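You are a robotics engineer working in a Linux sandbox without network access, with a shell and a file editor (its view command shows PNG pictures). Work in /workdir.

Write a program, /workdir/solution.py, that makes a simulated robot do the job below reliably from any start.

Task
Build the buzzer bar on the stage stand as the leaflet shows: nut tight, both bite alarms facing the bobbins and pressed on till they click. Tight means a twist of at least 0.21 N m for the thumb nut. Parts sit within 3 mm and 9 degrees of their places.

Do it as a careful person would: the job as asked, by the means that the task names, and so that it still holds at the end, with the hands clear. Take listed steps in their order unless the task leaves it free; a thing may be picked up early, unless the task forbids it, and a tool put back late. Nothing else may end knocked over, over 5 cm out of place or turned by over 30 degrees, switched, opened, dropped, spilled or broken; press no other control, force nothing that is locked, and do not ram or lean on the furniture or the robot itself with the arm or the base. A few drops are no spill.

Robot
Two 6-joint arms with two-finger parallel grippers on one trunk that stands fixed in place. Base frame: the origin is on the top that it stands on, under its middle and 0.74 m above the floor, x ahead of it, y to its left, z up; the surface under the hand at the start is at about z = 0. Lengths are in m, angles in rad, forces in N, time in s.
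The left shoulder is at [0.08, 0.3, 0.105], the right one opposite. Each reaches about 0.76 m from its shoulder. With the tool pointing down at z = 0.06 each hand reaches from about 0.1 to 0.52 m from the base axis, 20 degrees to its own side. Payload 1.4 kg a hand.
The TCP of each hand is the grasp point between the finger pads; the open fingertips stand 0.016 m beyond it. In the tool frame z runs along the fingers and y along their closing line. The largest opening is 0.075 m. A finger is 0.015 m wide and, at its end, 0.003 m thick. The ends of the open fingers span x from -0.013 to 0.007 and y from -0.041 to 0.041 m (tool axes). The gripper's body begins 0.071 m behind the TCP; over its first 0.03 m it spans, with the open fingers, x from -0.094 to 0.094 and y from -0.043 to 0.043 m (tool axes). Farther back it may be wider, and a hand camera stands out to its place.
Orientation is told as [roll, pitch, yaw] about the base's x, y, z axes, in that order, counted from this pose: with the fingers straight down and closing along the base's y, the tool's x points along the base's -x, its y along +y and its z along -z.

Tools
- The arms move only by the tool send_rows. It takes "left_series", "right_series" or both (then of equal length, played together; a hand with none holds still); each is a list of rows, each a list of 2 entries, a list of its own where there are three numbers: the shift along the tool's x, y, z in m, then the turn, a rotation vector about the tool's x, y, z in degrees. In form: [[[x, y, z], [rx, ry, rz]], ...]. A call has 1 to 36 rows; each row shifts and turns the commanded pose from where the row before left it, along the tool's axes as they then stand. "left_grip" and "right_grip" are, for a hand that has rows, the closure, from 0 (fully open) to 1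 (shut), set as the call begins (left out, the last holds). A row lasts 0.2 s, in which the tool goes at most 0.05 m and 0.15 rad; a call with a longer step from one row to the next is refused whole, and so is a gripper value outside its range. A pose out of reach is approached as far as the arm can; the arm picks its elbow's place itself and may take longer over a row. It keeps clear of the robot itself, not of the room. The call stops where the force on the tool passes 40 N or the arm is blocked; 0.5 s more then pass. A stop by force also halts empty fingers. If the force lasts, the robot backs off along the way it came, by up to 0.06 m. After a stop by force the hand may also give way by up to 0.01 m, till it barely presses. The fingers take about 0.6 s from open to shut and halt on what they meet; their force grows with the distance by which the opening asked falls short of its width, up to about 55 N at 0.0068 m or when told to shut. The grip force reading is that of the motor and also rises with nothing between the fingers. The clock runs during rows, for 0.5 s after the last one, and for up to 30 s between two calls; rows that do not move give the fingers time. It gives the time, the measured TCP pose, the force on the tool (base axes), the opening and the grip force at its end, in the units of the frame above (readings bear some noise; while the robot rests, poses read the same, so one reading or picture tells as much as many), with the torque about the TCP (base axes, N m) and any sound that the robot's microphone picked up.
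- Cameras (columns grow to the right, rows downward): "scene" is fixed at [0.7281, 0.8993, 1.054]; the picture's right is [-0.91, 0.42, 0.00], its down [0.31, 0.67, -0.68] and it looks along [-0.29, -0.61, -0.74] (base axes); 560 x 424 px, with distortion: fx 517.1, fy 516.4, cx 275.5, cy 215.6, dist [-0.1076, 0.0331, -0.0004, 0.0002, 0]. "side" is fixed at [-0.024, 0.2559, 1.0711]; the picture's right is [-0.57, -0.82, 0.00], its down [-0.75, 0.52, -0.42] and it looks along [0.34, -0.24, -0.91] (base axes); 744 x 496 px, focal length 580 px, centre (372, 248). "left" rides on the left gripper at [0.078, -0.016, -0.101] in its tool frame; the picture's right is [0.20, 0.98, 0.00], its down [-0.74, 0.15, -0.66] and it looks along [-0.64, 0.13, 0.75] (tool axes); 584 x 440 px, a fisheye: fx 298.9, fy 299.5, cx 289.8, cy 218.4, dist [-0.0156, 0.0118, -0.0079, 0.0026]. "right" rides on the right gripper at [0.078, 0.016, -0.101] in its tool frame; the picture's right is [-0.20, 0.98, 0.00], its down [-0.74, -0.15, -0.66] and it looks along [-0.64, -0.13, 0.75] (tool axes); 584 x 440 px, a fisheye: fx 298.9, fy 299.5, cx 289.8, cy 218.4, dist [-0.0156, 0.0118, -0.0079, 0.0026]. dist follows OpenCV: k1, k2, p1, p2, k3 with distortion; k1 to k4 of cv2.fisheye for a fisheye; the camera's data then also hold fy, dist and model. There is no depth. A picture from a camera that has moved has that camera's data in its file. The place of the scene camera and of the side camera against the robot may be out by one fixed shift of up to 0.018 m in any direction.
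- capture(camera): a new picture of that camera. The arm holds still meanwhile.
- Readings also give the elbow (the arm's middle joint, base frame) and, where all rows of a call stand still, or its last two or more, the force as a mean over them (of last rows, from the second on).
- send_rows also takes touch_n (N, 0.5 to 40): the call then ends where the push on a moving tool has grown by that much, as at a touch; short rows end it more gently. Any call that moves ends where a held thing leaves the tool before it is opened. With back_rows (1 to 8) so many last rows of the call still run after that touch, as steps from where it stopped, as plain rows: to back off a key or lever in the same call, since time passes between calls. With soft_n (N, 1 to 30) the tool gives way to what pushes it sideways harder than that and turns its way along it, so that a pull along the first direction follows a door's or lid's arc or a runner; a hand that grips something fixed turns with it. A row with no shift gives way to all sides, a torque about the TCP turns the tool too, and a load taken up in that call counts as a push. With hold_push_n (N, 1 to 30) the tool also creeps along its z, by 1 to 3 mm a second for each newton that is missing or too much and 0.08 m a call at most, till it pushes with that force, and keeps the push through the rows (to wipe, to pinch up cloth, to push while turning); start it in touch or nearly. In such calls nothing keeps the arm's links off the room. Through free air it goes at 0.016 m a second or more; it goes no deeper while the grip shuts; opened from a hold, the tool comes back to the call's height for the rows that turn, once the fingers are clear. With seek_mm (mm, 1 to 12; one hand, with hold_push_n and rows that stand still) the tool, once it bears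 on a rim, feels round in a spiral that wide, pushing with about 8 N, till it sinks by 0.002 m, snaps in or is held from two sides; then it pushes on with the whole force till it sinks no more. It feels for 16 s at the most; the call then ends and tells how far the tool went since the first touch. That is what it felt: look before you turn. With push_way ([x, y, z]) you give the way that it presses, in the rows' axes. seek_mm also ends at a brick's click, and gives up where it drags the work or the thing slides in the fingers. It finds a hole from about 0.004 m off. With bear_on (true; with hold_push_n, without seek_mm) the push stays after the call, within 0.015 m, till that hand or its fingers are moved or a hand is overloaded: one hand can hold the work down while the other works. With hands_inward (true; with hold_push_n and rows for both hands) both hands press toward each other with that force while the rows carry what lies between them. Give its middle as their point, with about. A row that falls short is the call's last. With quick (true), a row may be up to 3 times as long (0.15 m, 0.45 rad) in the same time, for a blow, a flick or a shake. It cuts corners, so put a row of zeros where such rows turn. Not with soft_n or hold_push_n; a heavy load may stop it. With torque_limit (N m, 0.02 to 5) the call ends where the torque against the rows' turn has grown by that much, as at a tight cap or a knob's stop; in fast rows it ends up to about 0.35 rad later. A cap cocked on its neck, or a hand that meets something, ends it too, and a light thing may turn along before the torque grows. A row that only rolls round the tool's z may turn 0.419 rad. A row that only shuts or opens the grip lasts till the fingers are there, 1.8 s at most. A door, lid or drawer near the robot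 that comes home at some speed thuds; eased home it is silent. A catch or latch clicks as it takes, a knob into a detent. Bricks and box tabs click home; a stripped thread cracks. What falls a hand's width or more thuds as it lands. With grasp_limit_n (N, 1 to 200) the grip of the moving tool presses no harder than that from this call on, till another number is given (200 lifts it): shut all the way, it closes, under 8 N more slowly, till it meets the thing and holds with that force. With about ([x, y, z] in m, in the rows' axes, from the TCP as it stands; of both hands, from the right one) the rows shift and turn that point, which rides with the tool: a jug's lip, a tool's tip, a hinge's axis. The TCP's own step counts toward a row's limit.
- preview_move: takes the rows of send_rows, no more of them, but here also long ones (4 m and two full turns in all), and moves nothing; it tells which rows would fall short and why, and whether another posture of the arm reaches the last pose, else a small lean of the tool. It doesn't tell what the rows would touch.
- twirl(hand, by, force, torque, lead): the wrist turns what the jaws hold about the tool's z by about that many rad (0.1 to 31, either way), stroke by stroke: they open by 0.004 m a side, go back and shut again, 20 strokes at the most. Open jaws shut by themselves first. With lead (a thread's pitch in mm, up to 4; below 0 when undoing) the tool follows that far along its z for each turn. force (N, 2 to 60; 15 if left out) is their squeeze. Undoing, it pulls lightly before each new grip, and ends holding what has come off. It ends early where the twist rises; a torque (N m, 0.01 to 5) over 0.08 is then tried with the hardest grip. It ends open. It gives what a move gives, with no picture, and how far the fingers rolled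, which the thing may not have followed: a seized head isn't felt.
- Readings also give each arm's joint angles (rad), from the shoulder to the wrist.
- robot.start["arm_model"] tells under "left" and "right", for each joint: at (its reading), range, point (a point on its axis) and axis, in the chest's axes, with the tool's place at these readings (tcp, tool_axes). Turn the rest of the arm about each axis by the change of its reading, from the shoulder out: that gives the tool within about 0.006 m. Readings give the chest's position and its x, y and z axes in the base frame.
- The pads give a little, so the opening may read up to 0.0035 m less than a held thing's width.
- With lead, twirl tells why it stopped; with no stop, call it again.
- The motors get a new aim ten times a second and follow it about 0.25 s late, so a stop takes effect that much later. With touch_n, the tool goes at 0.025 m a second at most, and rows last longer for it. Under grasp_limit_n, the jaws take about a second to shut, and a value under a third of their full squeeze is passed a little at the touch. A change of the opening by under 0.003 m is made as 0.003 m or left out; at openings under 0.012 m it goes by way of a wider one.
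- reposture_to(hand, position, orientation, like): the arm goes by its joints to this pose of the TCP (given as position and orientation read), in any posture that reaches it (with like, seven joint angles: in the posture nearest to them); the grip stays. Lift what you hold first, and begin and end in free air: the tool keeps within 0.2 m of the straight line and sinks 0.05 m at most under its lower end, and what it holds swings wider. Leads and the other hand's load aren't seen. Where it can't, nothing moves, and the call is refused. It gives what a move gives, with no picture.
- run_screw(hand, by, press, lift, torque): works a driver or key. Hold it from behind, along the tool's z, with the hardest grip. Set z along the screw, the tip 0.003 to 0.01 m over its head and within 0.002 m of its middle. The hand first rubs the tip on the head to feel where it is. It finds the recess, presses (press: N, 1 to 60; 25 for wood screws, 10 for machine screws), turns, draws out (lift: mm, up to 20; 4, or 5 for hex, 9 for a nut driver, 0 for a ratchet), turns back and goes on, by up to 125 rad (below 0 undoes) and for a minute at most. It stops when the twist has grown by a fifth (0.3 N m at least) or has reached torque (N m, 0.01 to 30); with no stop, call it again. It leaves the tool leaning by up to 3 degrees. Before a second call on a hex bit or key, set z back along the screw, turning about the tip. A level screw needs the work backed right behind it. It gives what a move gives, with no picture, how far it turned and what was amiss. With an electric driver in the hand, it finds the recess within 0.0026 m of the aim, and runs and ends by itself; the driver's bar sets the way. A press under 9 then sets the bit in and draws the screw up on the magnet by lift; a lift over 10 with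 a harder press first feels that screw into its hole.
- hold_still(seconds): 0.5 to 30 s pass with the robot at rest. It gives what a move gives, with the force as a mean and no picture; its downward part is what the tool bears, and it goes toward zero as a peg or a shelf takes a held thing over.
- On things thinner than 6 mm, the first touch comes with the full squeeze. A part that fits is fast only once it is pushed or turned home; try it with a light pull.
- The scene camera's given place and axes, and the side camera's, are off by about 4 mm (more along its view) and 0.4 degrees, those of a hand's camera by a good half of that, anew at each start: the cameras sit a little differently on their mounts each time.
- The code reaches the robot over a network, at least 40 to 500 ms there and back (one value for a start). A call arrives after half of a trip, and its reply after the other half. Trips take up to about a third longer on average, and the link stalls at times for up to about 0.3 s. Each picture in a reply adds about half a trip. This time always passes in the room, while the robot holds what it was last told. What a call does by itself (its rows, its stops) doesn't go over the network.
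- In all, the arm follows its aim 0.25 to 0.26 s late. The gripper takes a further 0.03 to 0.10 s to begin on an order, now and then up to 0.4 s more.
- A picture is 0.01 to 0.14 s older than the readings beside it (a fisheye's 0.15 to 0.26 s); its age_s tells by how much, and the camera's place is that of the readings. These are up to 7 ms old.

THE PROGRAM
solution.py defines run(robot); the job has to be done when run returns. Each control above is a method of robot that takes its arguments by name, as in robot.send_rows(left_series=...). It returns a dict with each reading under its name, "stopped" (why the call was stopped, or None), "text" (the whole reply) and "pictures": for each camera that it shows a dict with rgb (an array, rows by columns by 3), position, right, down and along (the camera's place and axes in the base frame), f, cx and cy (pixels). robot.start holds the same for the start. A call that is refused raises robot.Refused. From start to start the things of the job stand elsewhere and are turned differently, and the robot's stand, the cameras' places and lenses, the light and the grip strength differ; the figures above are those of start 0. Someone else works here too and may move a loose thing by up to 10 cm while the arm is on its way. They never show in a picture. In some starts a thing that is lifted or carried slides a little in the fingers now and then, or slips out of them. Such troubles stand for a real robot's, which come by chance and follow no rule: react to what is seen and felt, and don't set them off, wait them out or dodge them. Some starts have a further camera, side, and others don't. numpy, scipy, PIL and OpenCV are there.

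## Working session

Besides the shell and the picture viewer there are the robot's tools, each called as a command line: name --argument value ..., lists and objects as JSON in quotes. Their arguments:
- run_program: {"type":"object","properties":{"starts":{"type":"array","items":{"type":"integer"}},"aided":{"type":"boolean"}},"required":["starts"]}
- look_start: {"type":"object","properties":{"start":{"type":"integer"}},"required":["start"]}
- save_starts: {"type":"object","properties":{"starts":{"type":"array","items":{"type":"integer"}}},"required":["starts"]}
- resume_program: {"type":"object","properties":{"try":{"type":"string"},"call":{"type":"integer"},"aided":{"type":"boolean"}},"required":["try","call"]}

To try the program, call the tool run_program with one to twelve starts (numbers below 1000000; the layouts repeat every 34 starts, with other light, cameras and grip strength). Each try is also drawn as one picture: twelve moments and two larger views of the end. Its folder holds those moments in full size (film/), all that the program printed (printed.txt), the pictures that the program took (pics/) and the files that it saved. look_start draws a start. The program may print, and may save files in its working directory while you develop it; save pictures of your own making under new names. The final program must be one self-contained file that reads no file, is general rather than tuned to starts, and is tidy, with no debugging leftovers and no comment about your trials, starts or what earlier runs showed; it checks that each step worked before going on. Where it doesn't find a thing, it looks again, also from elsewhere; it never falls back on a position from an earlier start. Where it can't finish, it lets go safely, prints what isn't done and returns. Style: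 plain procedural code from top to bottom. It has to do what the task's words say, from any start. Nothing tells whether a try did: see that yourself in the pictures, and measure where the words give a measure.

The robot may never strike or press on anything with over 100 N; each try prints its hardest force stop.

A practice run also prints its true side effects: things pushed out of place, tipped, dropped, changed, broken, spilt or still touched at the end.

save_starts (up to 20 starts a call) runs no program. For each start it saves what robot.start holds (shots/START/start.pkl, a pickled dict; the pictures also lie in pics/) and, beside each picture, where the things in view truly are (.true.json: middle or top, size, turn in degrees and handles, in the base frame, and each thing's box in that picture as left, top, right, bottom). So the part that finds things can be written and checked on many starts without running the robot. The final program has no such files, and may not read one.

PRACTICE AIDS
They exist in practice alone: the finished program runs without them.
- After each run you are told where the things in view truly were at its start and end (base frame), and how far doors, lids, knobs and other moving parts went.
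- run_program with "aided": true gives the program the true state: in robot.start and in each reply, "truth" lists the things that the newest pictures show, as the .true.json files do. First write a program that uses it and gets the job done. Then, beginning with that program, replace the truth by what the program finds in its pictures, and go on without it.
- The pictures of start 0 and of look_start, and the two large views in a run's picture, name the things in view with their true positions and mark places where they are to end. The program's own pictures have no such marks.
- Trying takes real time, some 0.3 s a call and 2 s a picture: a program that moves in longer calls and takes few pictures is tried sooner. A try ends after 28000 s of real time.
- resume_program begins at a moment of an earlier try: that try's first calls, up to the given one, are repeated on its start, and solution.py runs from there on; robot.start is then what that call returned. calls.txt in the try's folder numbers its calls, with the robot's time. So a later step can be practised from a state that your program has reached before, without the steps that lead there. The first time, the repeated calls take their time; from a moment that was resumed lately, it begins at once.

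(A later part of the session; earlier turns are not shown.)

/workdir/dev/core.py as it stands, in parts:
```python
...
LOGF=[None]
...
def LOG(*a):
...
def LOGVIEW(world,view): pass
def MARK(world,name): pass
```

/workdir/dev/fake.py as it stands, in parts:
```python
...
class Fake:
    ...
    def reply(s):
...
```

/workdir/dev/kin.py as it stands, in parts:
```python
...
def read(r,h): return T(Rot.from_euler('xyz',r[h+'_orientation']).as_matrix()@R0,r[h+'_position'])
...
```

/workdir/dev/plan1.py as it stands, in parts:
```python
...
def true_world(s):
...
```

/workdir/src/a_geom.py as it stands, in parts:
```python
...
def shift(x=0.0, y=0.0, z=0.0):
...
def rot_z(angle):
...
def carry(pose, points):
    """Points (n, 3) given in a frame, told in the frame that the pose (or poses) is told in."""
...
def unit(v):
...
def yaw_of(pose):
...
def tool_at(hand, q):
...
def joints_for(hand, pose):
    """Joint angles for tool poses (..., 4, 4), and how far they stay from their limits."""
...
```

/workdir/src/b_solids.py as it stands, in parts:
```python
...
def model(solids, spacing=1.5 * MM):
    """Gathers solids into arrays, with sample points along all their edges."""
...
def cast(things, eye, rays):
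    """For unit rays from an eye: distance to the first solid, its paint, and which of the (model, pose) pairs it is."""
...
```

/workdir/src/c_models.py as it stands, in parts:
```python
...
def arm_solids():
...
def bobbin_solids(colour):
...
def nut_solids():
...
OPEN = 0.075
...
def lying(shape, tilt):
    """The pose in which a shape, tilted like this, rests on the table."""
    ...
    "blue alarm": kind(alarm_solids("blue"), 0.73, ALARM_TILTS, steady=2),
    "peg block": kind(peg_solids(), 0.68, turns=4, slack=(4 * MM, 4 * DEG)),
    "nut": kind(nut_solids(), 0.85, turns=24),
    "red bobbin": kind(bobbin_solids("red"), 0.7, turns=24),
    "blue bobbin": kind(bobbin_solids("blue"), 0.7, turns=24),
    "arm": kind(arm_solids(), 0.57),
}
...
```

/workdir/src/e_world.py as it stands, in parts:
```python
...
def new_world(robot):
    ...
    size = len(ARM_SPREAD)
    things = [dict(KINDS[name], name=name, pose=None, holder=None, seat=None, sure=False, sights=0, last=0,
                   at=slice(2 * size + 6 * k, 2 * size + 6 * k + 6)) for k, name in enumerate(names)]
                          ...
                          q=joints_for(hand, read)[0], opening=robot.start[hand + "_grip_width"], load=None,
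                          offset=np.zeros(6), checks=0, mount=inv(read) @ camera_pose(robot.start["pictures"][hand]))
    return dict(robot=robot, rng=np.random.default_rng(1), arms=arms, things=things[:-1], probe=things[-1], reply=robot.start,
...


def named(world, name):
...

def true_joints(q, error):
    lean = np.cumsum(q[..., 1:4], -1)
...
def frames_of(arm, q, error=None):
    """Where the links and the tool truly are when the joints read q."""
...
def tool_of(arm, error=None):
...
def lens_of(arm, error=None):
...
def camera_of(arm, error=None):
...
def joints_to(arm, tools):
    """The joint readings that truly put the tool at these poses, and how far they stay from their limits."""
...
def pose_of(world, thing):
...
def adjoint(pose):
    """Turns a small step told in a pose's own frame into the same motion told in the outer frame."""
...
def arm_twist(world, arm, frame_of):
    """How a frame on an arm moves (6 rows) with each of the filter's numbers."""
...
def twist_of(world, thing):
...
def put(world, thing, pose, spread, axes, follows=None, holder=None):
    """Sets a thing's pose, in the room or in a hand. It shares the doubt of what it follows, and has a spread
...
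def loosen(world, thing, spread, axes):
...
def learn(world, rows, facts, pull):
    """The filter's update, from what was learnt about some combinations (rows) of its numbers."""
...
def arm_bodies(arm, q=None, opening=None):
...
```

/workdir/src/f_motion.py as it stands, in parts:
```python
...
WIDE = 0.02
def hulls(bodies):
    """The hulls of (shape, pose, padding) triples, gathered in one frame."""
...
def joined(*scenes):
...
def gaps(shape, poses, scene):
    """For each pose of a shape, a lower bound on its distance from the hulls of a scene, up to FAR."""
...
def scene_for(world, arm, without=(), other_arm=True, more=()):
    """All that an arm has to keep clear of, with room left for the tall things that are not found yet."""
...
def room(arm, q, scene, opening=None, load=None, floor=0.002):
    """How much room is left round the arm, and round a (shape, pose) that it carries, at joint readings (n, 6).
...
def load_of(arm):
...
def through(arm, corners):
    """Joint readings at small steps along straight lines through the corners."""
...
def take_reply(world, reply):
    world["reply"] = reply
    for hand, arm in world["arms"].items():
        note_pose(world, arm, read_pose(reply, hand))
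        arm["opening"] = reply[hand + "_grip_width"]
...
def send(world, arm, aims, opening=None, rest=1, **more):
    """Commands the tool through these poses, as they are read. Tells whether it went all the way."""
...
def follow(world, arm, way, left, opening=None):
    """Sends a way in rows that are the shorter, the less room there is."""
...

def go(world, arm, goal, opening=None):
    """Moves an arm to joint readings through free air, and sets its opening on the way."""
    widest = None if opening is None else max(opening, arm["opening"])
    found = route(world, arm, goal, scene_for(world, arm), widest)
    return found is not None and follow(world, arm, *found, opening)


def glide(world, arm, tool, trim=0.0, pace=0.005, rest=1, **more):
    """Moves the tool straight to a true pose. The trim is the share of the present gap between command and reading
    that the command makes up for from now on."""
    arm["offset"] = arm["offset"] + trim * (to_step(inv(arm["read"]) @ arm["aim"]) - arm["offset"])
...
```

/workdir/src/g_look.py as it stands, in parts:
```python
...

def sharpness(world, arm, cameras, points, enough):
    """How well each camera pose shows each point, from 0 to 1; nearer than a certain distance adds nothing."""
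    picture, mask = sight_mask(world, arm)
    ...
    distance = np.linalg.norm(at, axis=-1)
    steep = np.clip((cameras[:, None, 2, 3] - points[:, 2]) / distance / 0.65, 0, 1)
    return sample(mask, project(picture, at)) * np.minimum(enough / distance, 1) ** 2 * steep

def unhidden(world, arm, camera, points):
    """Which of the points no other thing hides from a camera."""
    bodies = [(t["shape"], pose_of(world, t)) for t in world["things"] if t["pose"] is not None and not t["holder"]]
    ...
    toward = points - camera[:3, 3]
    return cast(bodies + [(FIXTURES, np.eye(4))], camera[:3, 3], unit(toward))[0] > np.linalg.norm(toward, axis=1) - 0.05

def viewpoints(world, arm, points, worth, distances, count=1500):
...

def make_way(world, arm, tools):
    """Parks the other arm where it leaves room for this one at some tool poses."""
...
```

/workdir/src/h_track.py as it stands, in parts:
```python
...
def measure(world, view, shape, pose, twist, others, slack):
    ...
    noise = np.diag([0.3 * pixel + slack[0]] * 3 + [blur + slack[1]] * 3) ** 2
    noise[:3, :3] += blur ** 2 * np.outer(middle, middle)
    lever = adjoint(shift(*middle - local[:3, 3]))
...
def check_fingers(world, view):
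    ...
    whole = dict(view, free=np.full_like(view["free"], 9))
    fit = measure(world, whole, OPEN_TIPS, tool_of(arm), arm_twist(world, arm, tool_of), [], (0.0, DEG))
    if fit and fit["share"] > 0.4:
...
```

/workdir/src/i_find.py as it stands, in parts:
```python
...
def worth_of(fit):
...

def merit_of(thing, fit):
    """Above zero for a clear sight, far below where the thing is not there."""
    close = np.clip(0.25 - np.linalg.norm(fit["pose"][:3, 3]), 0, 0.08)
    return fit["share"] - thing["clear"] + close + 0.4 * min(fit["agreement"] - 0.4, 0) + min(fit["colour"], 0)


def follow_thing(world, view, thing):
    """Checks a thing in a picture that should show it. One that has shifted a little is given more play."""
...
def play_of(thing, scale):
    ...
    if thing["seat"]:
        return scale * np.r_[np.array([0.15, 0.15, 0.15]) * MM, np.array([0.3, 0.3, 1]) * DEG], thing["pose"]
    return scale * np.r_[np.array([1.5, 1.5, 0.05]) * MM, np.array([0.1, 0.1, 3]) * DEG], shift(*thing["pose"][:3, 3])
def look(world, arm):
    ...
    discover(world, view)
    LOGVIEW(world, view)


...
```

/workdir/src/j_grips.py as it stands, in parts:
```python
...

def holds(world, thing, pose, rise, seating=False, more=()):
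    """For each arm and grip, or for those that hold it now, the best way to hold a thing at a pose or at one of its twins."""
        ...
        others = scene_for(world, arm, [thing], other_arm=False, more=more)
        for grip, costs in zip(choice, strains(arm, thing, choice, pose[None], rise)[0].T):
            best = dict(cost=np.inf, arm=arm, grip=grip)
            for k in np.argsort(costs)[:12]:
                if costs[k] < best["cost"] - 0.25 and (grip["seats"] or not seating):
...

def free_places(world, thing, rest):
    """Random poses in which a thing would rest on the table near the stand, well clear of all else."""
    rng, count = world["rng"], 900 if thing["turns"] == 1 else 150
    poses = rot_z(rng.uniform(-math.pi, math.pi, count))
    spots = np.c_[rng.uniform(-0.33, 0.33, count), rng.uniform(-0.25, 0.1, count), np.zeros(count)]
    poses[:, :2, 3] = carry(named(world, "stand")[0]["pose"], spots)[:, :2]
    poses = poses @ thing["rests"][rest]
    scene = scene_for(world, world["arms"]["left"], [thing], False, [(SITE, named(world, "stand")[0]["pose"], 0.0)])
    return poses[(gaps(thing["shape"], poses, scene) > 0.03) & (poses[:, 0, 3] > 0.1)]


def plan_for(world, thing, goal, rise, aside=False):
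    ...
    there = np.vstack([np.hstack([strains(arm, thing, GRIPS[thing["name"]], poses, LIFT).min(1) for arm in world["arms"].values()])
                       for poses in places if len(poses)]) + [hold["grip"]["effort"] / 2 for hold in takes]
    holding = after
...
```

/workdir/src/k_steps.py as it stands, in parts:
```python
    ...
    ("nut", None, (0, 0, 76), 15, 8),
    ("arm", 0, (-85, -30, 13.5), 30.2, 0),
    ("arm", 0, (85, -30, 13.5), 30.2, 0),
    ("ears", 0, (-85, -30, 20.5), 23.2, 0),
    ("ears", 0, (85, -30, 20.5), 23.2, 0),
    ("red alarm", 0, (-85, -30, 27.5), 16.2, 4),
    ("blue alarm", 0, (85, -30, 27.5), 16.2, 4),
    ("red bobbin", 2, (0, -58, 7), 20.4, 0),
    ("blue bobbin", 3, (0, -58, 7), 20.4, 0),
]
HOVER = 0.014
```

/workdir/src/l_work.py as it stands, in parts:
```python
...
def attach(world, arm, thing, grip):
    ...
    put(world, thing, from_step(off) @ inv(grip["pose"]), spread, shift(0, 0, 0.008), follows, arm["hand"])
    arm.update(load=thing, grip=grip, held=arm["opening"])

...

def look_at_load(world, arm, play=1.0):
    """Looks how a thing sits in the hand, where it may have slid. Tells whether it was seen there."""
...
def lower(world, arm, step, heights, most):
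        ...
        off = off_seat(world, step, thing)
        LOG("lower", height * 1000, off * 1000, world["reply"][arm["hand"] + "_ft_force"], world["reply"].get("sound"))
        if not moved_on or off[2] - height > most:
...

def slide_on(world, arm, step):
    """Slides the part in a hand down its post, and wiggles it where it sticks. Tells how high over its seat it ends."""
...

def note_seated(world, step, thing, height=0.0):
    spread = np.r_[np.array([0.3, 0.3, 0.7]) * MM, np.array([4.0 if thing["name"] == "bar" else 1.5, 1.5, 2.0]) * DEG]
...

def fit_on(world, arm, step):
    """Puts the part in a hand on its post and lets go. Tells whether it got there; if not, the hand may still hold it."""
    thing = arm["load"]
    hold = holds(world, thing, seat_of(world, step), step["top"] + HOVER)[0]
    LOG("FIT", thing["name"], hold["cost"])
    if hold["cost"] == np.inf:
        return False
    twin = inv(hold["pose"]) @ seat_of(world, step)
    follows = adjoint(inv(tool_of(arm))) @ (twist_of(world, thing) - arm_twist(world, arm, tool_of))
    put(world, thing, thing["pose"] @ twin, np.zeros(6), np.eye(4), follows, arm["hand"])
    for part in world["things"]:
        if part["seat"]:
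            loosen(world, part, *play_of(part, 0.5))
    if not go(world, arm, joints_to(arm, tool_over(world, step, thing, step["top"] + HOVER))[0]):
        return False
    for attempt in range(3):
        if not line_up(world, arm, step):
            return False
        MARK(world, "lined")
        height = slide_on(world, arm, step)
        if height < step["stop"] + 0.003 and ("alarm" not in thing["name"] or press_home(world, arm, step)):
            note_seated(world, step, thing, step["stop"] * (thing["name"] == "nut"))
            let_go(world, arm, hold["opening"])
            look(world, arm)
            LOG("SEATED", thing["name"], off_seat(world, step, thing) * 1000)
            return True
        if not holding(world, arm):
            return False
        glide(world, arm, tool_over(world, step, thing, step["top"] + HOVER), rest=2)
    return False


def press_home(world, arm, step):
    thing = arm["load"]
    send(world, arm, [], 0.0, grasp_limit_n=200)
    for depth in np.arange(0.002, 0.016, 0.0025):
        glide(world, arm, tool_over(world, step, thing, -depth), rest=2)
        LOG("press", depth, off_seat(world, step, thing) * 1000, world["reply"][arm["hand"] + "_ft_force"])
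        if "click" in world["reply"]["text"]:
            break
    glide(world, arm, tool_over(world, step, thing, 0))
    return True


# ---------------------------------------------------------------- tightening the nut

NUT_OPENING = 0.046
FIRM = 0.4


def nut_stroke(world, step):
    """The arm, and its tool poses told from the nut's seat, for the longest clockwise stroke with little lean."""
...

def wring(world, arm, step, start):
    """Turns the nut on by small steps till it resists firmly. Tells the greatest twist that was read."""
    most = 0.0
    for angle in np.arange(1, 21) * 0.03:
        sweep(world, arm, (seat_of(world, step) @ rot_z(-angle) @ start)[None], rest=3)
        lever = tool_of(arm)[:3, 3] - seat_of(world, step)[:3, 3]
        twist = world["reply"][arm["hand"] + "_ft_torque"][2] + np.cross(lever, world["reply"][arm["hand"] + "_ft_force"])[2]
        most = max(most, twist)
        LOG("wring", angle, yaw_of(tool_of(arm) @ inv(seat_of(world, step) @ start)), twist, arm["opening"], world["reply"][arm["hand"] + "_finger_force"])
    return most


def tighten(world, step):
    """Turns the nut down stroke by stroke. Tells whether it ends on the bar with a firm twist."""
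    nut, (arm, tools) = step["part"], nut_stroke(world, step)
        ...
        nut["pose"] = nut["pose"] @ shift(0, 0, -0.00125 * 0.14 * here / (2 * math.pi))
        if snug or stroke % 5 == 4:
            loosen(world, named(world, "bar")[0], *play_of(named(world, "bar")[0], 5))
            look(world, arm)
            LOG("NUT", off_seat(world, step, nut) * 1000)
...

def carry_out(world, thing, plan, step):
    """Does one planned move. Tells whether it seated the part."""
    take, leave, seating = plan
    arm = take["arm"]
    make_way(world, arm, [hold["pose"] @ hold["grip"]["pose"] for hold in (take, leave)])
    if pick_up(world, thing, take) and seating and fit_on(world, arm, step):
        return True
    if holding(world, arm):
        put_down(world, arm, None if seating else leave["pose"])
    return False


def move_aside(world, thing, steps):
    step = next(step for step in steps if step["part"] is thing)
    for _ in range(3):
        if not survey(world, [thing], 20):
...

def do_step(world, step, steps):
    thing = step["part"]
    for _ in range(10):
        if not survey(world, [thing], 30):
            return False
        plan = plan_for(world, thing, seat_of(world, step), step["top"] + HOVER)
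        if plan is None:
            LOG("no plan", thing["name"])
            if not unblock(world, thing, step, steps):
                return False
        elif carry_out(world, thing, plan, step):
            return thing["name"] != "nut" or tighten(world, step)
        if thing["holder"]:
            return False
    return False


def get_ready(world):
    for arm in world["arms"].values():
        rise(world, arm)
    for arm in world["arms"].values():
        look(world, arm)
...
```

```bash
cd /workdir; cat > dev/ed.py <<'EOF'
import re
def sub(f,a,b):
    f='/workdir/src/'+f; s=open(f).read(); assert s.count(a)==1,(f,a[:60],s.count(a)); open(f,'w').write(s.replace(a,b))
def fn(f,name,text):
    "replace (or with text='' delete) a top-level function"
    f='/workdir/src/'+f; s=open(f).read()
    m=re.search(r'^def '+name+r'\(.*?(?=^\n\n\S|\Z)',s,re.S|re.M); assert m,(f,name)
    open(f,'w').write(s[:m.start()]+text.lstrip('\n')+s[m.end():] if text else s[:m.start()]+s[m.end():].lstrip('\n'))
EOF
python3 - <<'EOF'
import sys; sys.path.insert(0,'dev')
from ed import *
# --- models
fn('c_models.py','kind','''
def kind(solids, clear, tilts=(), steady=1, turns=1, spacing=1.5 * MM, slack=(0.0, 0.0, 0.006)):
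    """A sort of thing: its shape, the share of its edges that shows in a clear sight of it, the ways it can lie
    and how many of them need no prop, how many turns about z leave it the same,
    and by what shift, turn and share of its distance a fit of it may be out."""
    shape = model(solids, spacing)
    return dict(shape=shape, clear=clear, steady=steady, turns=turns, slack=slack,
                rests=[np.eye(4)] + [lying(shape, tilt) for tilt in tilts])
''')
sub('c_models.py','slack=(4 * MM, 4 * DEG))','slack=(4 * MM, 4 * DEG, 0.02))')
sub('c_models.py','kind(nut_solids(), 0.85, turns=24)','kind(nut_solids(), 0.85, turns=24, slack=(0.0, 0.0, 0.012))')
sub('c_models.py','kind(bobbin_solids("red"), 0.7, turns=24)','kind(bobbin_solids("red"), 0.7, turns=24, slack=(0.0, DEG, 0.018))')
sub('c_models.py','kind(bobbin_solids("blue"), 0.7, turns=24)','kind(bobbin_solids("blue"), 0.7, turns=24, slack=(0.0, DEG, 0.018))')
sub('c_models.py','kind(arm_solids(), 0.57)','kind(arm_solids(), 0.57, slack=(0.2 * MM, 0.7 * DEG, 0.025))')
sub('h_track.py','noise[:3, :3] += blur ** 2 * np.outer(middle, middle)','noise[:3, :3] += (blur ** 2 + slack[2] ** 2) * np.outer(middle, middle)')
sub('h_track.py','[], (0.0, DEG))','[], (0.0, DEG, 0.0))')
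# --- world
sub('e_world.py','sure=False, sights=0, last=0,','sure=False, sights=0, last=0, failures=[],')
sub('e_world.py','''def true_joints(''','''def partner(world, arm):
    return next(other for other in world["arms"].values() if other is not arm)


def true_joints(''')
# --- tracking
fn('i_find.py','merit_of','''
def merit_of(thing, fit):
    """About zero for a clear sight, far below where the thing is not there."""
    return fit["share"] - thing["clear"] + 0.15 * (min(fit["agreement"], 0.7) - 0.5) + min(fit["colour"], 0)
''')
fn('i_find.py','follow_thing','''
def wider_sight(world, view, thing, fit):
    """A better fit than the given one, if giving the thing more play brings one; the filter then keeps that play."""
    cov, strained = world["cov"].copy(), np.linalg.norm(fit["step"]) > 4.5
    loosen(world, thing, *play_of(thing, 3.5))
    wider = sight(world, view, thing)
    if wider and merit_of(thing, wider) > max(merit_of(thing, fit) + (-0.01 if strained else 0.07), -0.2):
        LOG("   shifted", thing["name"], fit)
        return wider
    world["cov"] = cov
    return None


def follow_thing(world, view, thing):
    """Checks a thing in a picture that should show it. A hand's camera learns nothing new from a load that sits as before."""
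    part, size = showing(world, view, thing)
    fit = sight(world, view, thing) if part > 0.15 and size > 12 else None
    if fit is None:
        return
    arm, known, wider = view["arm"], thing["sure"] and thing["sights"] > 2, None
    fixed = known and thing["name"] in ("leaflet", "stand")
    if thing["sure"] and not fixed and part > 0.35:
        if thing["holder"] or merit_of(thing, fit) < -0.1 or np.linalg.norm(fit["step"]) > 4.5:
            wider = wider_sight(world, view, thing, fit)
    fit = wider or fit
    merit, least = merit_of(thing, fit), -0.33 if known else -0.2 if thing["sure"] else -0.03
    if merit > (least if part > 0.5 else least / 2) and (part > 0.25 or known):
        if wider or arm["load"] is not thing or not arm["studied"]:
            learn(world, *fit["lesson"])
        arm["studied"] = arm["studied"] or arm["load"] is thing
        thing.update(sure=True, sights=thing["sights"] + worth_of(fit), last=world["looks"])
    elif part > 0.6 and fit["seen"] > 0.6 and fit["length"] > 40:
        thing["sure"] = bool(fixed or thing["holder"] or thing["seat"])
    LOG("   seen" if just_seen(world, thing) else "   vague", thing["name"], thing["sure"], part, size, merit, fit)
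''')
sub('e_world.py','offset=np.zeros(6), checks=0,','offset=np.zeros(6), checks=0, studied=False,\n                         ')
sub('i_find.py','np.array([0.15, 0.15, 0.15]) * MM, np.array([0.3, 0.3, 1]) * DEG','np.array([0.15, 0.15, 0.5]) * MM, np.array([0.7, 0.7, 1]) * DEG')
sub('i_find.py','''    LOGVIEW(world, view)
''','''    LOGVIEW(world, view)
''')
# --- motion
fn('f_motion.py','travel','''
def hand_points(arm, q):
    return carry(tool_at(arm["hand"], q), [[0, 0, 0.02], [0.09, 0, -0.1], [-0.1, 0, -0.07]])


def travel(arm, q):
    """How far the hand has swept at each of a row of joint readings."""
    return np.r_[0, np.cumsum(np.linalg.norm(np.diff(hand_points(arm, q), axis=0), axis=2).max(1))]
''')
fn('f_motion.py','route','''
def waypoints(world, arm, starts, wild):
    """For each of some joint readings, others with the hand raised or drawn back, the more at random the wilder."""
    rng, count, tools = world["rng"], len(starts), tool_at(arm["hand"], starts)
    ways = unit(UP - rng.uniform(0, 1.5, (count, 1)) * tools[:, :3, 2]) + rng.normal(size=(count, 3)) * 0.5 * wild
    tools[:, :3, 3] += ways * rng.uniform(0.02, 0.12 + 0.2 * wild, (count, 1))
    q = joints_for(arm["hand"], tools)[0] + rng.normal(size=(count, 6)) * 0.25 * wild * rng.uniform(size=(count, 1))
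    return np.clip(q, JOINT_LOW + 0.05, JOINT_HIGH - 0.05)


def route(world, arm, goal, scene, opening):
    """A free way through the joints' space, grown from both ends; None if none is found.
    Away from its ends it keeps a wide berth, and a narrower one only where nothing else is found."""
    rng, ends = world["rng"], np.array([arm["q"], goal])
    spare = room(arm, ends, scene, opening, load_of(arm))

    def passable(legs, care):
        ways = [through(arm, leg) for leg in legs]
        q = np.vstack(ways)
        away = np.linalg.norm(hand_points(arm, q)[:, None] - hand_points(arm, ends), axis=-1).max(-1)
        needed = np.minimum((spare + 0.2 * care * np.maximum(away - 0.02, 0)).min(1) - 0.002, WIDE * care)
        free = room(arm, q, scene, opening, load_of(arm)) >= needed
        return np.minimum.reduceat(free, np.cumsum([0] + [len(way) for way in ways[:-1]]))

    trees, tried = ([[ends[0]]], [[ends[1]]]), set()
    for stage in range(14):
        care = min(1.0, 1.3 - stage / 14)
        pairs = [pair for pair in itertools.product(*(range(len(tree)) for tree in trees)) if pair not in tried]
        paths = {(a, b): np.array(trees[0][a] + trees[1][b][::-1]) for a, b in pairs}
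        pairs.sort(key=lambda pair: np.abs(np.diff(paths[pair], axis=0)).max(1).sum() * rng.uniform(1, 1 + stage / 4))
        tried.update(pairs[:40])
        free = passable([np.array([trees[0][a][-1], trees[1][b][-1]]) for a, b in pairs[:40]], care) if pairs else []
        if any(free):
            return through(arm, paths[pairs[np.argmax(free)]])
        for tree in trees:
            stems = [tree[k] for k in rng.integers(len(tree), size=12)]
            tips = waypoints(world, arm, np.array([stem[-1] for stem in stems]), min(stage / 4, 1))
            free = passable([np.array([stem[-1], tip]) for stem, tip in zip(stems, tips)], care)
            tree += [stem + [tip] for stem, tip, good in zip(stems, tips, free) if good]
    return None
''')
fn('f_motion.py','go','''
def go(world, arm, goal, opening=None):
    """Moves an arm to joint readings through free air. It sets its opening at the start or, if that is cramped, at the end."""
    scene = scene_for(world, arm)
    if opening is not None and room(arm, arm["q"][None], scene, opening)[0] < 0.004:
        return go(world, arm, goal) and send(world, arm, [], opening)
    way = route(world, arm, goal, scene, opening)
    LOG("go", arm["hand"], None if way is None else travel(arm, way)[-1])
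    return way is not None and follow(world, arm, way, room(arm, way, scene, opening, load_of(arm)), opening)
''')
# --- looking
fn('g_look.py','make_way','''
def scene_beside(world, arm, tools):
    """All that the other arm has to keep clear of while this one goes to some tool poses."""
    bodies = [(shape, pose, 0.01) for q in joints_to(arm, np.array(tools))[0] for shape, pose in arm_bodies(arm, q)]
    return joined(scene_for(world, partner(world, arm), other_arm=False), hulls(bodies))


def make_way(world, arm, tools):
    """Parks the other arm where it leaves room for this one at some tool poses."""
    other = partner(world, arm)
    spots = np.array([np.r_[swing * SIDE[other["hand"]], PARKED[1:]] for swing in (0.7, 1.1, 0.3, 1.5, -0.1, -0.5)])
    spare = room(other, spots, scene_beside(world, arm, tools))
    for k in np.argsort(-np.round(spare, 2), kind="stable")[:3]:
        if np.abs(spots[k] - other["q"]).max() < 0.06 or go(world, other, spots[k]):
            return True
    return False


def watch(world, arm, tools):
    """Takes the other arm to where it sees this one's load from the side, and leaves room for it at some tool poses."""
    other, thing = partner(world, arm), arm["load"]
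    pose, edges = pose_of(world, thing), thing["shape"]["at"]
    points = carry(pose, edges[np.linspace(0, len(edges) - 1, 40).astype(int)])
    q = viewpoints(world, other, points, np.ones(40), (0.15, 0.3), 3000)
    q = q[room(other, q, scene_beside(world, arm, tools), OPEN) > 0.03]
    cameras = frames_of(other, q)[6] @ lens_of(other)
    across = np.cross(unit(pose[:3, 3] - cameras[:, :3, 3]), unit(pose[:3, 3] - camera_of(arm)[:3, 3]))
    worth = sharpness(world, other, cameras, points, 0.17, 0.3).mean(1) * (across ** 2).sum(1) if len(q) else []
    offers = [(worth[k] * unhidden(world, other, cameras[k], points, 0.003).mean() ** 2, k) for k in np.argsort(worth)[-40:]]
    LOG("watch", len(q), max(offers, default=0))
    return any(worth > 0.06 and go(world, other, q[k], OPEN) for worth, k in sorted(offers, reverse=True)[:3])
''')
sub('g_look.py','def sharpness(world, arm, cameras, points, enough):\n    """How well each camera pose shows each point, from 0 to 1; nearer than a certain distance adds nothing."""',
 'def sharpness(world, arm, cameras, points, enough, slope=0.65):\n    """How well each camera pose shows each point, from 0 to 1; nearer than a distance or steeper than a slope adds nothing."""')
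sub('g_look.py','/ distance / 0.65, 0, 1)','/ distance / slope, 0, 1)')
sub('g_look.py','def unhidden(world, arm, camera, points):\n    """Which of the points no other thing hides from a camera."""','def unhidden(world, arm, camera, points, depth=0.05):\n    """Which of the points nothing hides from a camera, from farther before them than a depth."""')
sub('g_look.py','np.linalg.norm(toward, axis=1) - 0.05','np.linalg.norm(toward, axis=1) - depth')
# --- grips
sub('j_grips.py','''        for grip, costs in zip(choice, strains(arm, thing, choice, pose[None], rise)[0].T):
''','''        for grip, costs in zip(choice, strains(arm, thing, choice, pose[None], rise)[0].T):
            costs = costs + setbacks(arm, thing, twins(thing, pose) @ grip["pose"])
''')
sub('j_grips.py','''def holds(world''','''def setbacks(arm, thing, tools):
    """A cost for tool poses like those in which an arm has failed with a thing."""
    costs = np.zeros(len(tools))
    for hand, failed in thing["failures"]:
        between = inv(failed) @ tools
        alike = (np.linalg.norm(between[:, :3, 3], axis=1) < 0.03) & (np.trace(between, axis1=1, axis2=2) > 3.85)
        costs += 0.4 * alike * (hand == arm["hand"])
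    return costs


def holds(world''')
fn('j_grips.py','free_places','''
def free_places(world, thing, rest):
    """Random poses in which a thing would rest on the table near the stand, as clear of all else as can be had."""
    rng, stand, count = world["rng"], named(world, "stand")[0]["pose"], 1500 if thing["turns"] == 1 else 300
    poses = rot_z(rng.uniform(-math.pi, math.pi, count))
    spots = np.c_[rng.uniform(-0.4, 0.4, count), rng.uniform(-0.3, 0.12, count), np.zeros(count)]
    poses[:, :2, 3] = carry(stand, spots)[:, :2]
    poses = poses[(poses[:, 0, 3] > 0.1) & (np.abs(poses[:, 1, 3]) < 0.42)] @ thing["rests"][rest]
    spare = gaps(thing["shape"], poses, scene_for(world, world["arms"]["left"], [thing], False, [(SITE, stand, 0.0)]))
    return poses[spare >= min(0.03, np.percentile(spare, 94))]
''')
sub('j_grips.py','for poses in places if len(poses)])','for poses in places])')
sub('k_steps.py','''    ("arm", 0, (-85, -30, 13.5), 30.2, 0),
    ("arm", 0, (85, -30, 13.5), 30.2, 0),
    ("ears", 0, (-85, -30, 20.5), 23.2, 0),
    ("ears", 0, (85, -30, 20.5), 23.2, 0),
    ("red alarm", 0, (-85, -30, 27.5), 16.2, 4),
    ("blue alarm", 0, (85, -30, 27.5), 16.2, 4),
    ("red bobbin", 2, (0, -58, 7), 20.4, 0),
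    ("blue bobbin", 3, (0, -58, 7), 20.4, 0),
''','''    ("arm", 0, (-85, -30, 14), 30, 0),
    ("arm", 0, (85, -30, 14), 30, 0),
    ("ears", 0, (-85, -30, 22.3), 21.7, 1),
    ("ears", 0, (85, -30, 22.3), 21.7, 1),
    ("red alarm", 0, (-85, -30, 30.4), 13.6, 3),
    ("blue alarm", 0, (85, -30, 30.4), 13.6, 3),
    ("red bobbin", 2, (0, -58, 8), 20, 0),
    ("blue bobbin", 3, (0, -58, 8), 20, 0),
''')
EOF
sed -n 20,32p src/e_world.py
```

```text
        read = read_pose(robot.start, hand)
        arms[hand] = dict(hand=hand, error=np.zeros(size), at=slice(k * size, (k + 1) * size), aim=read, read=read,
                          q=joints_for(hand, read)[0], opening=robot.start[hand + "_grip_width"], load=None,
                          offset=np.zeros(6), checks=0, studied=False,
                          mount=inv(read) @ camera_pose(robot.start["pictures"][hand]))
    return dict(robot=robot, rng=np.random.default_rng(1), arms=arms, things=things[:-1], probe=things[-1], reply=robot.start,
                looks=0, cov=np.diag(np.r_[ARM_SPREAD, ARM_SPREAD, np.zeros(6 * len(things))] ** 2))


def named(world, name):
    return [thing for thing in world["things"] if thing["name"] == name]
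```

```bash
cd /workdir; python3 - <<'EOF'
import sys; sys.path.insert(0,'dev')
from ed import *
F='l_work.py'
sub(F,'''    arm.update(load=thing, grip=grip, held=arm["opening"])''','''    arm.update(load=thing, grip=grip, held=arm["opening"], studied=False)''')
fn(F,'look_at_load','''
def look_at_load(world, arm):
    """Looks how a thing sits in the hand, where it may have slid. Tells whether it is still there."""
    if holding(world, arm):
        look(world, arm)
    return arm["load"] is not None
''')
fn(F,'line_up','''
def line_up(world, arm, step, watched):
    """Brings the hole of the part in a hand just over the end of its post, with the other hand's camera if that watches."""
    thing, top = arm["load"], step["top"]
    for height in (0.005, 0.002):
        if watched:
            loosen(world, thing, *play_of(thing, 0.7))
            arm["studied"] = False
        if not look_at_load(world, arm):
            return False
        if watched:
            look(world, partner(world, arm))
        if not glide(world, arm, tool_over(world, step, thing, top + height), 1.0, rest=2):
            return False
        LOG("lined", off_seat(world, step, thing) * 1000)
    for _ in range(5):
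        if np.hypot(*off_seat(world, step, thing)[:2]) < 0.0007:
            break
        glide(world, arm, tool_over(world, step, thing, top + 0.002), 0.6)
        LOG("lined", off_seat(world, step, thing) * 1000)
    return holding(world, arm)
''')
sub(F,', world["reply"].get("sound"))',')')
fn(F,'slide_on','''
def slide_on(world, arm, step, reach):
    """Slides the part in a hand down its post, and wiggles it so far where it sticks. Tells whether it gets to its stop."""
    thing, height = arm["load"], step["top"] + 0.002
    for _ in range(4):
        height = lower(world, arm, step, np.r_[np.arange(height - 0.005, step["stop"], -0.004), step["stop"] - 0.002], 0.003)
        if height < step["stop"] + 0.003 or height == np.inf:
            break
        for a in np.arange(1, 9) * math.pi / 4:
            wiggle = np.r_[math.cos(a) * reach, math.sin(a) * reach, 0, 0, 0, math.sin(2 * a) * 0.05]
            glide(world, arm, tool_over(world, step, thing, height - 0.003, wiggle), rest=0)
            LOG("wiggle", off_seat(world, step, thing) * 1000, world["reply"][arm["hand"] + "_ft_force"])
            if not holding(world, arm):
                return False
            if off_seat(world, step, thing)[2] < height - 0.002:
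                break
        else:
            return False
        height = off_seat(world, step, thing)[2]
    return height < step["stop"] + 0.003
''')
fn(F,'note_seated','''
def note_seated(world, step, lean, height=0.0):
    """Notes that a part is on its seat, or so high above it, where it may lean by some degrees."""
    pose = seat_of(world, step) @ shift(0, 0, height)
    spread = np.r_[np.array([0.3, 0.3, 0.5 + 0.2 * lean]) * MM, np.array([lean, lean, 2.0]) * DEG]
    put(world, step["part"], pose, spread, pose, twist_of(world, step["on"]))
    step["part"].update(seat=step, last=0)


def confirm(world, step, since=0):
    """Looks till a part has been seen on its seat since a given look. Tells whether it has."""
    thing = step["part"]
    for _ in range(3):
        if thing["last"] <= since:
            middle = carry(thing["pose"], [thing["shape"]["centre"]])
            arm = go_look(world, list(world["arms"].values()), middle, lambda sharp: sharp ** 2, (0.18, 0.26))
            if arm:
                look(world, arm)
    off = off_seat(world, step, thing)
    LOG("SEATED", thing["name"], thing["last"] > since, off[:3] * 1000, off[3:] / DEG)
    return thing["last"] > since and np.linalg.norm(off[:3] - UP * step["stop"] / 2) < 0.004 + step["stop"] / 2
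''')
fn(F,'fit_on','''
def fit_on(world, arm, step):
    """Puts the part in a hand on its post and lets go. Tells whether it got there; if not, the hand may still hold it."""
    thing = arm["load"]
    hold = holds(world, thing, seat_of(world, step), step["top"] + HOVER)[0]
    LOG("FIT", thing["name"], hold["cost"])
    if hold["cost"] == np.inf:
        return False
    twin = inv(hold["pose"]) @ seat_of(world, step)
    follows = adjoint(inv(tool_of(arm))) @ (twist_of(world, thing) - arm_twist(world, arm, tool_of))
    put(world, thing, thing["pose"] @ twin, np.zeros(6), np.eye(4), follows, arm["hand"])
    for part in world["things"]:
        if part["seat"]:
            loosen(world, part, *play_of(part, 0.5))
    above, home = tool_over(world, step, thing, step["top"] + HOVER), tool_over(world, step, thing, 0)
    if not go(world, arm, joints_to(arm, above)[0]) or not holding(world, arm):
        return False
    watched = watch(world, arm, [above, home, backed(home, STAND_OFF)])
    for reach in (0.002, 0.003, 0.004):
        if not line_up(world, arm, step, watched):
            return False
        MARK(world, "lined")
        if slide_on(world, arm, step, reach) and ("alarm" not in thing["name"] or press_home(world, arm, step)):
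            note_seated(world, step, 0.7 if step["stop"] > 0.002 else 3.5, step["stop"] * (thing["name"] == "nut"))
            let_go(world, arm, hold["opening"])
            look(world, partner(world, arm) if watched else arm)
            return True
        if not holding(world, arm):
            return False
        glide(world, arm, tool_over(world, step, thing, step["top"] + 0.007), rest=2)
        loosen(world, thing, *play_of(thing, 1))
    glide(world, arm, tool_over(world, step, thing, step["top"] + HOVER), rest=2)
    return False
''')
fn(F,'press_home','''
def press_home(world, arm, step):
    """Presses the alarm in a hand down its post, harder and harder till it clicks. Tells whether it did."""
    thing = arm["load"]
    clicked = world["clicks"] > arm["clicks"]
    if not clicked:
        send(world, arm, [], 0.0, grasp_limit_n=200)
    for depth in np.arange(0.004, 0.036, 0.003):
        if clicked or not holding(world, arm) or world["reply"][arm["hand"] + "_ft_force"][2] > 34:
            break
        pressed = glide(world, arm, tool_over(world, step, thing, -depth), rest=2)
        LOG("press", depth, off_seat(world, step, thing) * 1000, world["reply"][arm["hand"] + "_ft_force"])
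        clicked = world["clicks"] > arm["clicks"]
        if not pressed:
            break
    if holding(world, arm):
        glide(world, arm, tool_over(world, step, thing, off_seat(world, step, thing)[2] - 0.001))
    return clicked and holding(world, arm)
''')
sub(F,'''    watched = watch(world''','''    arm["clicks"] = world["clicks"]
    watched = watch(world''')
sub('f_motion.py','''    world["reply"] = reply
''','''    world["reply"] = reply
    world["clicks"] += any(word in str(reply.get("heard")) for word in ("snap", "click"))
''')
sub('e_world.py','looks=0, cov=','looks=0, clicks=0, cov=')
fn(F,'wring','''
def wring(world, arm, step, start):
    """Turns the nut on by small steps till it resists firmly. Tells the greatest twist that was read."""
    most = 0.0
    for angle in np.arange(1, 11) * 0.03:
        sweep(world, arm, (seat_of(world, step) @ rot_z(-angle) @ start)[None], rest=3)
        lever = tool_of(arm)[:3, 3] - seat_of(world, step)[:3, 3]
        twist = world["reply"][arm["hand"] + "_ft_torque"][2] + np.cross(lever, world["reply"][arm["hand"] + "_ft_force"])[2]
        most = max(most, twist)
        LOG("wring", angle, yaw_of(tool_of(arm) @ inv(seat_of(world, step) @ start)), twist, arm["opening"], world["reply"][arm["hand"] + "_finger_force"])
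        if most > FIRM + 0.12:
            break
    return most
''')
sub(F,'FIRM = 0.4','FIRM = 0.38')
sub(F,'''        if snug or stroke % 5 == 4:
            loosen(world, named(world, "bar")[0], *play_of(named(world, "bar")[0], 5))
            look(world, arm)''','''        if snug or stroke % 5 == 4:
            note_seated(world, named(world, "bar")[0]["seat"], 0.7 if tight else 3.5)
            look(world, arm)''')
fn(F,'carry_out','''
def carry_out(world, thing, plan, step):
    """Does one planned move, and remembers where it fails. Tells whether it seated the part."""
    take, leave, seating = plan
    arm, tools = take["arm"], [hold["pose"] @ hold["grip"]["pose"] for hold in (take, leave)]
    make_way(world, arm, tools)
    taken = pick_up(world, thing, take)
    if taken and seating and fit_on(world, arm, step):
        return True
    if seating or not taken:
        thing["failures"].append((arm["hand"], tools[taken]))
    if holding(world, arm):
        put_down(world, arm, None if seating else leave["pose"])
    return False
''')
fn(F,'do_step','''
def do_step(world, step, steps):
    """Finds a step's part and fits it, with as many moves as it takes. Tells whether it is seen to be in its place."""
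    thing = step["part"]
    for _ in range(12):
        if thing["holder"] or not survey(world, [thing], 30):
            return False
        plan = plan_for(world, thing, seat_of(world, step), step["top"] + HOVER)
        if plan is None:
            LOG("no plan", thing["name"])
            if not unblock(world, thing, step, steps):
                return False
        elif carry_out(world, thing, plan, step):
            for earlier in steps if "alarm" in thing["name"] else ():
                if earlier["part"]["seat"] and earlier is not step and (earlier["at"][:2] == step["at"][:2]).all():
                    note_seated(world, earlier, 0.7)
            if confirm(world, step):
                return thing["name"] != "nut" or tighten(world, step)
            thing.update(seat=None, sure=False, sights=0)
    return False
''')
EOF
cat solution.py; sed -i 's/\^press'"'"'/^press\\|^go\\|^watch'"'"'/' dev/lg.sh; cat dev/lg.sh | cut -c1-260
```

```text
import sys; sys.path.insert(0,'/workdir/dev')
from harness import *
def run(robot):
    job(begin(robot))
#!/bin/bash
# short log of a run
grep -v '^   seen\|^   vague\|^look\|^found\|^lined\|^lower\|^wring\|^turned\|TRUTH\|^   shifted\|^at grip\|^site\|^   ON\|^wiggle\|taken\|^closed\|^down\|^press\|^go\|^watch' /workdir/runs/$1/log.txt | sed 's/^\(PICK [a-z ]* [0-9.]*\) .*\(\[[^[]*\]\)$/\1 \2/'
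```

```bash
cd /workdir; python3 - <<'EOF'
import sys; sys.path.insert(0,'dev')
from ed import *
F='l_work.py'
sub(F,'''    arm["clicks"] = world["clicks"]\n''','')
sub(F,'''        MARK(world, "lined")
''','''        MARK(world, "lined")
        world["clicked"] = False
''')
sub('f_motion.py','world["clicks"] += any(','world["clicked"] |= any(')
sub('e_world.py','clicks=0','clicked=False')
fn(F,'press_home','''
def press_home(world, arm, step):
    """Presses the alarm in a hand down its post, harder and harder till it clicks. Tells whether it did."""
    thing = arm["load"]
    send(world, arm, [], 0.0, grasp_limit_n=200)
    for depth in np.arange(0.002, 0.036, 0.003):
        if world["clicked"] or not holding(world, arm) or world["reply"][arm["hand"] + "_ft_force"][2] > 34:
            break
        if not glide(world, arm, tool_over(world, step, thing, -depth), rest=2):
            break
        LOG("press", depth, off_seat(world, step, thing) * 1000, world["reply"][arm["hand"] + "_ft_force"])
    if holding(world, arm):
        glide(world, arm, tool_over(world, step, thing, off_seat(world, step, thing)[2] - 0.001))
    return world["clicked"] and holding(world, arm)
''')
EOF
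cat > dev/dry.py <<'EOF'
# offline smoke test of the motion logic with the kinematic robot and a true world
from plan1 import *
import core
def nolook(world,arm):
    world['looks']+=1
    for t in world['things']:
        if t['sure']: t['last']=world['looks']; t['sights']=5
core.look=nolook
class F2(Fake):
    def send_rows(s,**k):
        r=super().send_rows(**k)
        for h in HANDS:
            r[h+'_ft_torque']=np.array([0,0,0.6]); r[h+'_finger_force']=0
            if s.open[h]<0.001: r[h+'_grip_width']=s.width
        r['heard']='snap'
        if 'torque_limit' in k: r['stopped']='torque'
        return r
pk=core.pick_up
def pick(world,thing,hold):
    world['robot'].width=hold['grip']['width']; return pk(world,thing,hold)
core.pick_up=pick
tg=core.tighten
def tight(world,step):
    world['robot'].width=0.03; tg(world,step); step['part']['pose']=seat_of(world,step); return True
core.tighten=tight
def dry(s):
    world=true_world(s)
    if not world: return f'{s} no pegs'
    if any(not t['sure'] for t in world['things']): 
        for t in world['things']:
            if not t['sure']: t['skip']=True
    world['robot']=F2(s); t0=time.time(); LOGF[0]=open(f'/tmp/dry{s}.txt','w')
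    for t in world['things']: t['sights']=5
    for arm in world['arms'].values(): rise(world,arm)
    steps=assign_parts(world); clear_site(world,steps); bad=[]
    for k,st in enumerate(steps):
        if st['part'].get('skip'): st['part'].update(sure=True); note_seated(world,st,0.1); continue
        if not do_step(world,st,steps): bad.append(k); break
    L=open(f'/tmp/dry{s}.txt').read(); W=[float(l.split('(')[-2 if 'np.int' in l else -1].split(')')[0].split(',')[0]) if '(' in l else 0 for l in L.split('\n') if l.startswith('watch')]
    return f"{s} {time.time()-t0:.0f}s rows {world['robot'].rows} picks {L.count('PICK')} noroute {L.count('t None')} noplan {L.count('no plan')} failed {bad} watch {np.round(W,2)}"
if __name__=='__main__':
    from multiprocessing import Pool
    for r in Pool(2).imap(dry,map(int,sys.argv[1:])): print(r,flush=True)
EOF
cd dev; OMP_NUM_THREADS=1 timeout 550 python3 dry.py 0 1 2 3 2>&1 | tail -20
```

```text
0 58s rows 1601 picks 14 noroute 0 noplan 0 failed [] watch [0.41 0.12 0.3  0.16 0.02 0.13 0.26 0.05 0.05 0.03]
1 63s rows 1451 picks 12 noroute 1 noplan 0 failed [] watch [0.4  0.17 0.34 0.26 0.09 0.07 0.07 0.16 0.03 0.07]
2 110s rows 2095 picks 19 noroute 10 noplan 0 failed [] watch [0.24 0.32 0.26 0.19 0.16 0.21 0.25 0.36 0.19 0.33]
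3 81s rows 1814 picks 18 noroute 1 noplan 0 failed [] watch [0.37 0.09 0.28 0.24 0.17 0.19 0.25 0.31 0.12 0.31]
```

```bash
cd /workdir; grep -v '^lined\|^lower\|^wring\|^turned\|^at grip\|^closed\|^down\|^site\|^SEATED' /tmp/dry2.txt | cut -c1-60 | grep -B3 -A2 'None' | head -60; grep '^watch' /tmp/dry0.txt
```

```text
FIT ears 0.318
go left 0.292
watch 104 (np.float64(0.16394140563926968), np.int64(80))
go right None
go right None
go right None
go left 0.914
PICK ears right 0.454 0.063 0.000 [ 0.     0.025  0.068  2.0
go right None
PICK ears right 0.854 0.063 0.000 [ 0.     0.025  0.068  2.0
go right None
PICK ears right 1.254 0.063 0.000 [ 0.     0.025  0.068  2.0
go right 1.398
--
FIT red alarm 0.230
go left 0.614
watch 64 (np.float64(0.25352545068487337), np.int64(2))
go right None
go right None
go right None
go left 0.299
PICK blue alarm right 0.096 0.063 0.000 [ 0.     0.002  0.04
go right 1.208
PUT blue alarm [0.23  0.005 0.   ]
go right 0.508
go right None
go right 0.403
PICK blue alarm left 0.122 0.055 0.000 [-0.    -0.002  0.042
--
go left 0.351
watch 119 (np.float64(0.3630462586953585), np.int64(58))
go right 0.444
go right None
go right 0.444
PICK red bobbin left 0.146 0.041 0.000 [ 0.001  0.     0.02 
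watch 120 (np.float64(0.41357236359350535), np.int64(112))
watch 72 (np.float64(0.11602006828046517), np.int64(57))
watch 81 (np.float64(0.29798388212797433), np.int64(7))
watch 4 (np.float64(0.16291424347058658), np.int64(2))
watch 14 (np.float64(0.019805155720523344), np.int64(8))
watch 20 (np.float64(0.1312320112224401), np.int64(3))
watch 20 (np.float64(0.2600747649851344), np.int64(7))
watch 17 (np.float64(0.04770981217503631), np.int64(1))
watch 27 (np.float64(0.04628732031592778), np.int64(8))
watch 17 (np.float64(0.028733818314691476), np.int64(10))
```

```bash
cd /workdir; python3 - <<'EOF'
import sys; sys.path.insert(0,'dev')
from ed import *
fn('g_look.py','watch','''
def watch(world, arm, tools):
    """Takes the other arm to where it sees this one's load from the side, and leaves room for it at some tool poses."""
    other, thing, rng = partner(world, arm), arm["load"], world["rng"]
    pose, edges, scene = pose_of(world, thing), thing["shape"]["at"], scene_beside(world, arm, tools)
    points = carry(pose, edges[np.linspace(0, len(edges) - 1, 24).astype(int)])
    bodies = blockers_for(world, other)
    q = np.vstack([other["q"], viewpoints(world, other, points, np.ones(len(points)), (0.17, 0.45), 4000)])
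    for scale in (0.0, 0.3, 0.2, 0.1):
        q = np.vstack([q] + [q + rng.normal(size=q.shape) * scale for _ in range(30 if scale else 0)])
        q = q[np.minimum(q - JOINT_LOW, JOINT_HIGH - q).min(1) > 0.08]
        q = q[room(other, q, scene, OPEN) > 0.025]
        if not len(q):
            return False
        cameras = frames_of(other, q)[6] @ lens_of(other)
        eyes = cameras[:, :3, 3]
        free = np.array([cast(bodies, point, unit(eyes - point))[0] > np.linalg.norm(eyes - point, axis=1) for point in points]).T
        across = np.cross(unit(pose[:3, 3] - eyes), unit(pose[:3, 3] - camera_of(arm)[:3, 3]))
        worth = (sharpness(world, other, cameras, points, 0.18, 0.3) * free).mean(1) * free.mean(1) * (across ** 2).sum(1)
        best = np.argsort(-worth / (1 + 0.2 * np.abs(q - other["q"]).max(1)))[:30]
        q, worth = q[best], worth[best]
    LOG("watch", worth[0], free[best[0]].mean(), np.linalg.norm(across[best[0]]), np.linalg.norm(eyes[best[0]] - pose[:3, 3]))
    return any(worth[k] > 0.04 and go(world, other, q[k], OPEN) for k in range(0, len(q), 14))
''')
fn('g_look.py','unhidden','''
def blockers_for(world, arm):
    """The bodies that can stand in the way of an arm's camera, besides its own."""
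    bodies = [(t["shape"], pose_of(world, t)) for t in world["things"] if t["pose"] is not None and not t["holder"]]
    return bodies + arm_bodies(partner(world, arm)) + [(FIXTURES, np.eye(4))]


def unhidden(world, arm, camera, points):
    """Which of the points no other thing hides from a camera."""
    toward = points - camera[:3, 3]
    return cast(blockers_for(world, arm), camera[:3, 3], unit(toward))[0] > np.linalg.norm(toward, axis=1) - 0.05
''')
s=open('dev/dry.py').read()
import re
s=re.sub(r"W=\[.*\n","W=[float(l.split()[1]) for l in L.split('\\\\n') if l.startswith('watch')]\n",s)
s=s.replace("def dry(s):","rt=core.route\ndef rt2(world,arm,goal,scene,opening):\n    r=rt(world,arm,goal,scene,opening)\n    if r is None:\n        LOG('noroute',arm['q'],goal,room(arm,np.array([arm['q'],goal]),scene,opening,load_of(arm)),partner(world,arm)['q'])\n    return r\ncore.route=rt2\ndef dry(s):")
open('dev/dry.py','w').write(s)
EOF
cd dev; OMP_NUM_THREADS=1 timeout 550 python3 dry.py 0 2 2>&1 | tail -20; grep '^watch' /tmp/dry0.txt; grep -h '^noroute' /tmp/dry[02].txt
```

```text
0 54s rows 1694 picks 14 noroute 0 noplan 0 failed [] watch [0.5  0.22 0.33 0.43 0.41 0.18 0.3  0.21 0.11 0.2 ]
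2 105s rows 2072 picks 17 noroute 8 noplan 0 failed [] watch [0.34 0.4  0.33 0.33 0.25 0.29 0.63 0.67 0.25 0.46]
watch 0.504 0.958 0.935 0.243
watch 0.221 0.875 0.964 0.326
watch 0.332 0.917 0.963 0.235
watch 0.428 0.917 0.914 0.230
watch 0.413 0.792 0.993 0.252
watch 0.181 0.667 0.997 0.303
watch 0.299 0.875 0.998 0.304
watch 0.206 0.583 0.860 0.199
watch 0.106 0.583 0.973 0.324
watch 0.197 0.792 0.881 0.288
noroute [ 0.859  0.313  1.665  0.561 -0.207  1.107] [-1.5  -0.5   1.65  1.4   0.    0.  ] [0.027 0.041] [-0.163  0.081  1.698  1.148  0.152  0.607]
noroute [-1.499 -0.501  1.651  1.399  0.001 -0.   ] [ 0.525  0.474  0.713  1.282 -0.762 -0.981] [0.041 0.017] [-0.746 -0.103  1.672  1.206  0.013  0.037]
noroute [-1.501 -0.5    1.65   1.4   -0.001 -0.002] [ 0.778  0.255  1.884  0.957 -0.802 -1.507] [0.042 0.011] [ 0.701 -0.5    1.65   1.4    0.002  0.001]
noroute [-1.5   -0.5    1.65   1.401  0.     0.   ] [ 0.658  1.117  0.538  0.245 -0.869  1.785] [0.041 0.024] [ 0.003 -0.217  1.968  0.827  0.494  0.644]
noroute [-1.5   -0.5    1.65   1.401  0.     0.   ] [ 0.618  0.921  0.885  0.164 -1.026  1.409] [0.041 0.023] [ 0.003 -0.217  1.968  0.827  0.494  0.644]
noroute [ 0.795  0.241  2.045  0.787 -0.731  1.673] [-1.5  -0.5   1.65  1.4   0.    0.  ] [0.011 0.042] [ 0.7   -0.5    1.65   1.4    0.001 -0.   ]
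noroute [-1.5   -0.501  1.651  1.399 -0.     0.001] [ 0.835  0.794  0.732  0.708 -0.232 -0.123] [0.041 0.027] [ 0.393 -0.181  2.099  1.154  0.484 -1.718]
noroute [ 0.762  0.665  0.957  0.765 -0.269  0.27 ] [-1.5  -0.5   1.65  1.4   0.    0.  ] [0.042 0.041] [ 0.435 -0.18   2.087  1.188  0.487 -1.671]
```

```bash
cd /workdir/dev; python3 - <<'EOF'
from plan1 import *
for s in (2,3):
  w=true_world(s); print(named(w,'leaflet')[0]['pose'][:3,3],yaw_of(named(w,'leaflet')[0]['pose'])/DEG,named(w,'stand')[0]['pose'][:3,3])
  for h in HANDS[1:]:
    arm=w['arms'][h]; sc=scene_for(w,arm,other_arm=False)
    for P in ([-0.5,1.65,1.4],[-0.65,1.4,1.4],[-0.7,1.2,1.45],[-0.7,0.9,1.45]):
        q=np.array([[a,*P,0,0] for a in np.arange(-1.6,1.3,0.2)])
        T=tool_at(h,q[8]); print(P,T[:3,3],(room(arm,q,sc,OPEN)*1000).round())
EOF
```

```text
[ 0.553 -0.088  0.   ] -138.0 [0.332 0.163 0.   ]
[-0.5, 1.65, 1.4] [ 0.25  -0.3    0.268] [42. 32. 21. 21. 25. 20. 24. 38. 42. 42. 42. 42. 42. 42. 21.]
[-0.65, 1.4, 1.4] [ 0.22  -0.3    0.367] [27. 26. 32. 42. 42. 42. 42. 42. 42. 42. 42. 42. 42. 42. 42.]
[-0.7, 1.2, 1.45] [ 0.182 -0.3    0.421] [10.  9. 16. 32. 42. 42. 42. 42. 42. 42. 42. 42. 42. 42. 42.]
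[-0.7, 0.9, 1.45] [ 0.136 -0.3    0.496] [10.  9. 16. 32. 42. 42. 42. 42. 42. 42. 42. 42. 42. 42. 42.]
[ 0.543 -0.237  0.   ] -136.0 [ 0.368 -0.02   0.   ]
[-0.5, 1.65, 1.4] [ 0.25  -0.3    0.268] [42. 42. 42. 42. 42. 42. 42. 42. 42. 42. 42. 42. 42. 42. 21.]
[-0.65, 1.4, 1.4] [ 0.22  -0.3    0.367] [27. 26. 32. 42. 42. 42. 42. 42. 42. 42. 42. 42. 42. 42. 42.]
[-0.7, 1.2, 1.45] [ 0.182 -0.3    0.421] [10.  9. 16. 32. 42. 42. 42. 42. 42. 42. 42. 42. 42. 42. 42.]
[-0.7, 0.9, 1.45] [ 0.136 -0.3    0.496] [10.  9. 16. 32. 42. 42. 42. 42. 42. 42. 42. 42. 42. 42. 42.]
```

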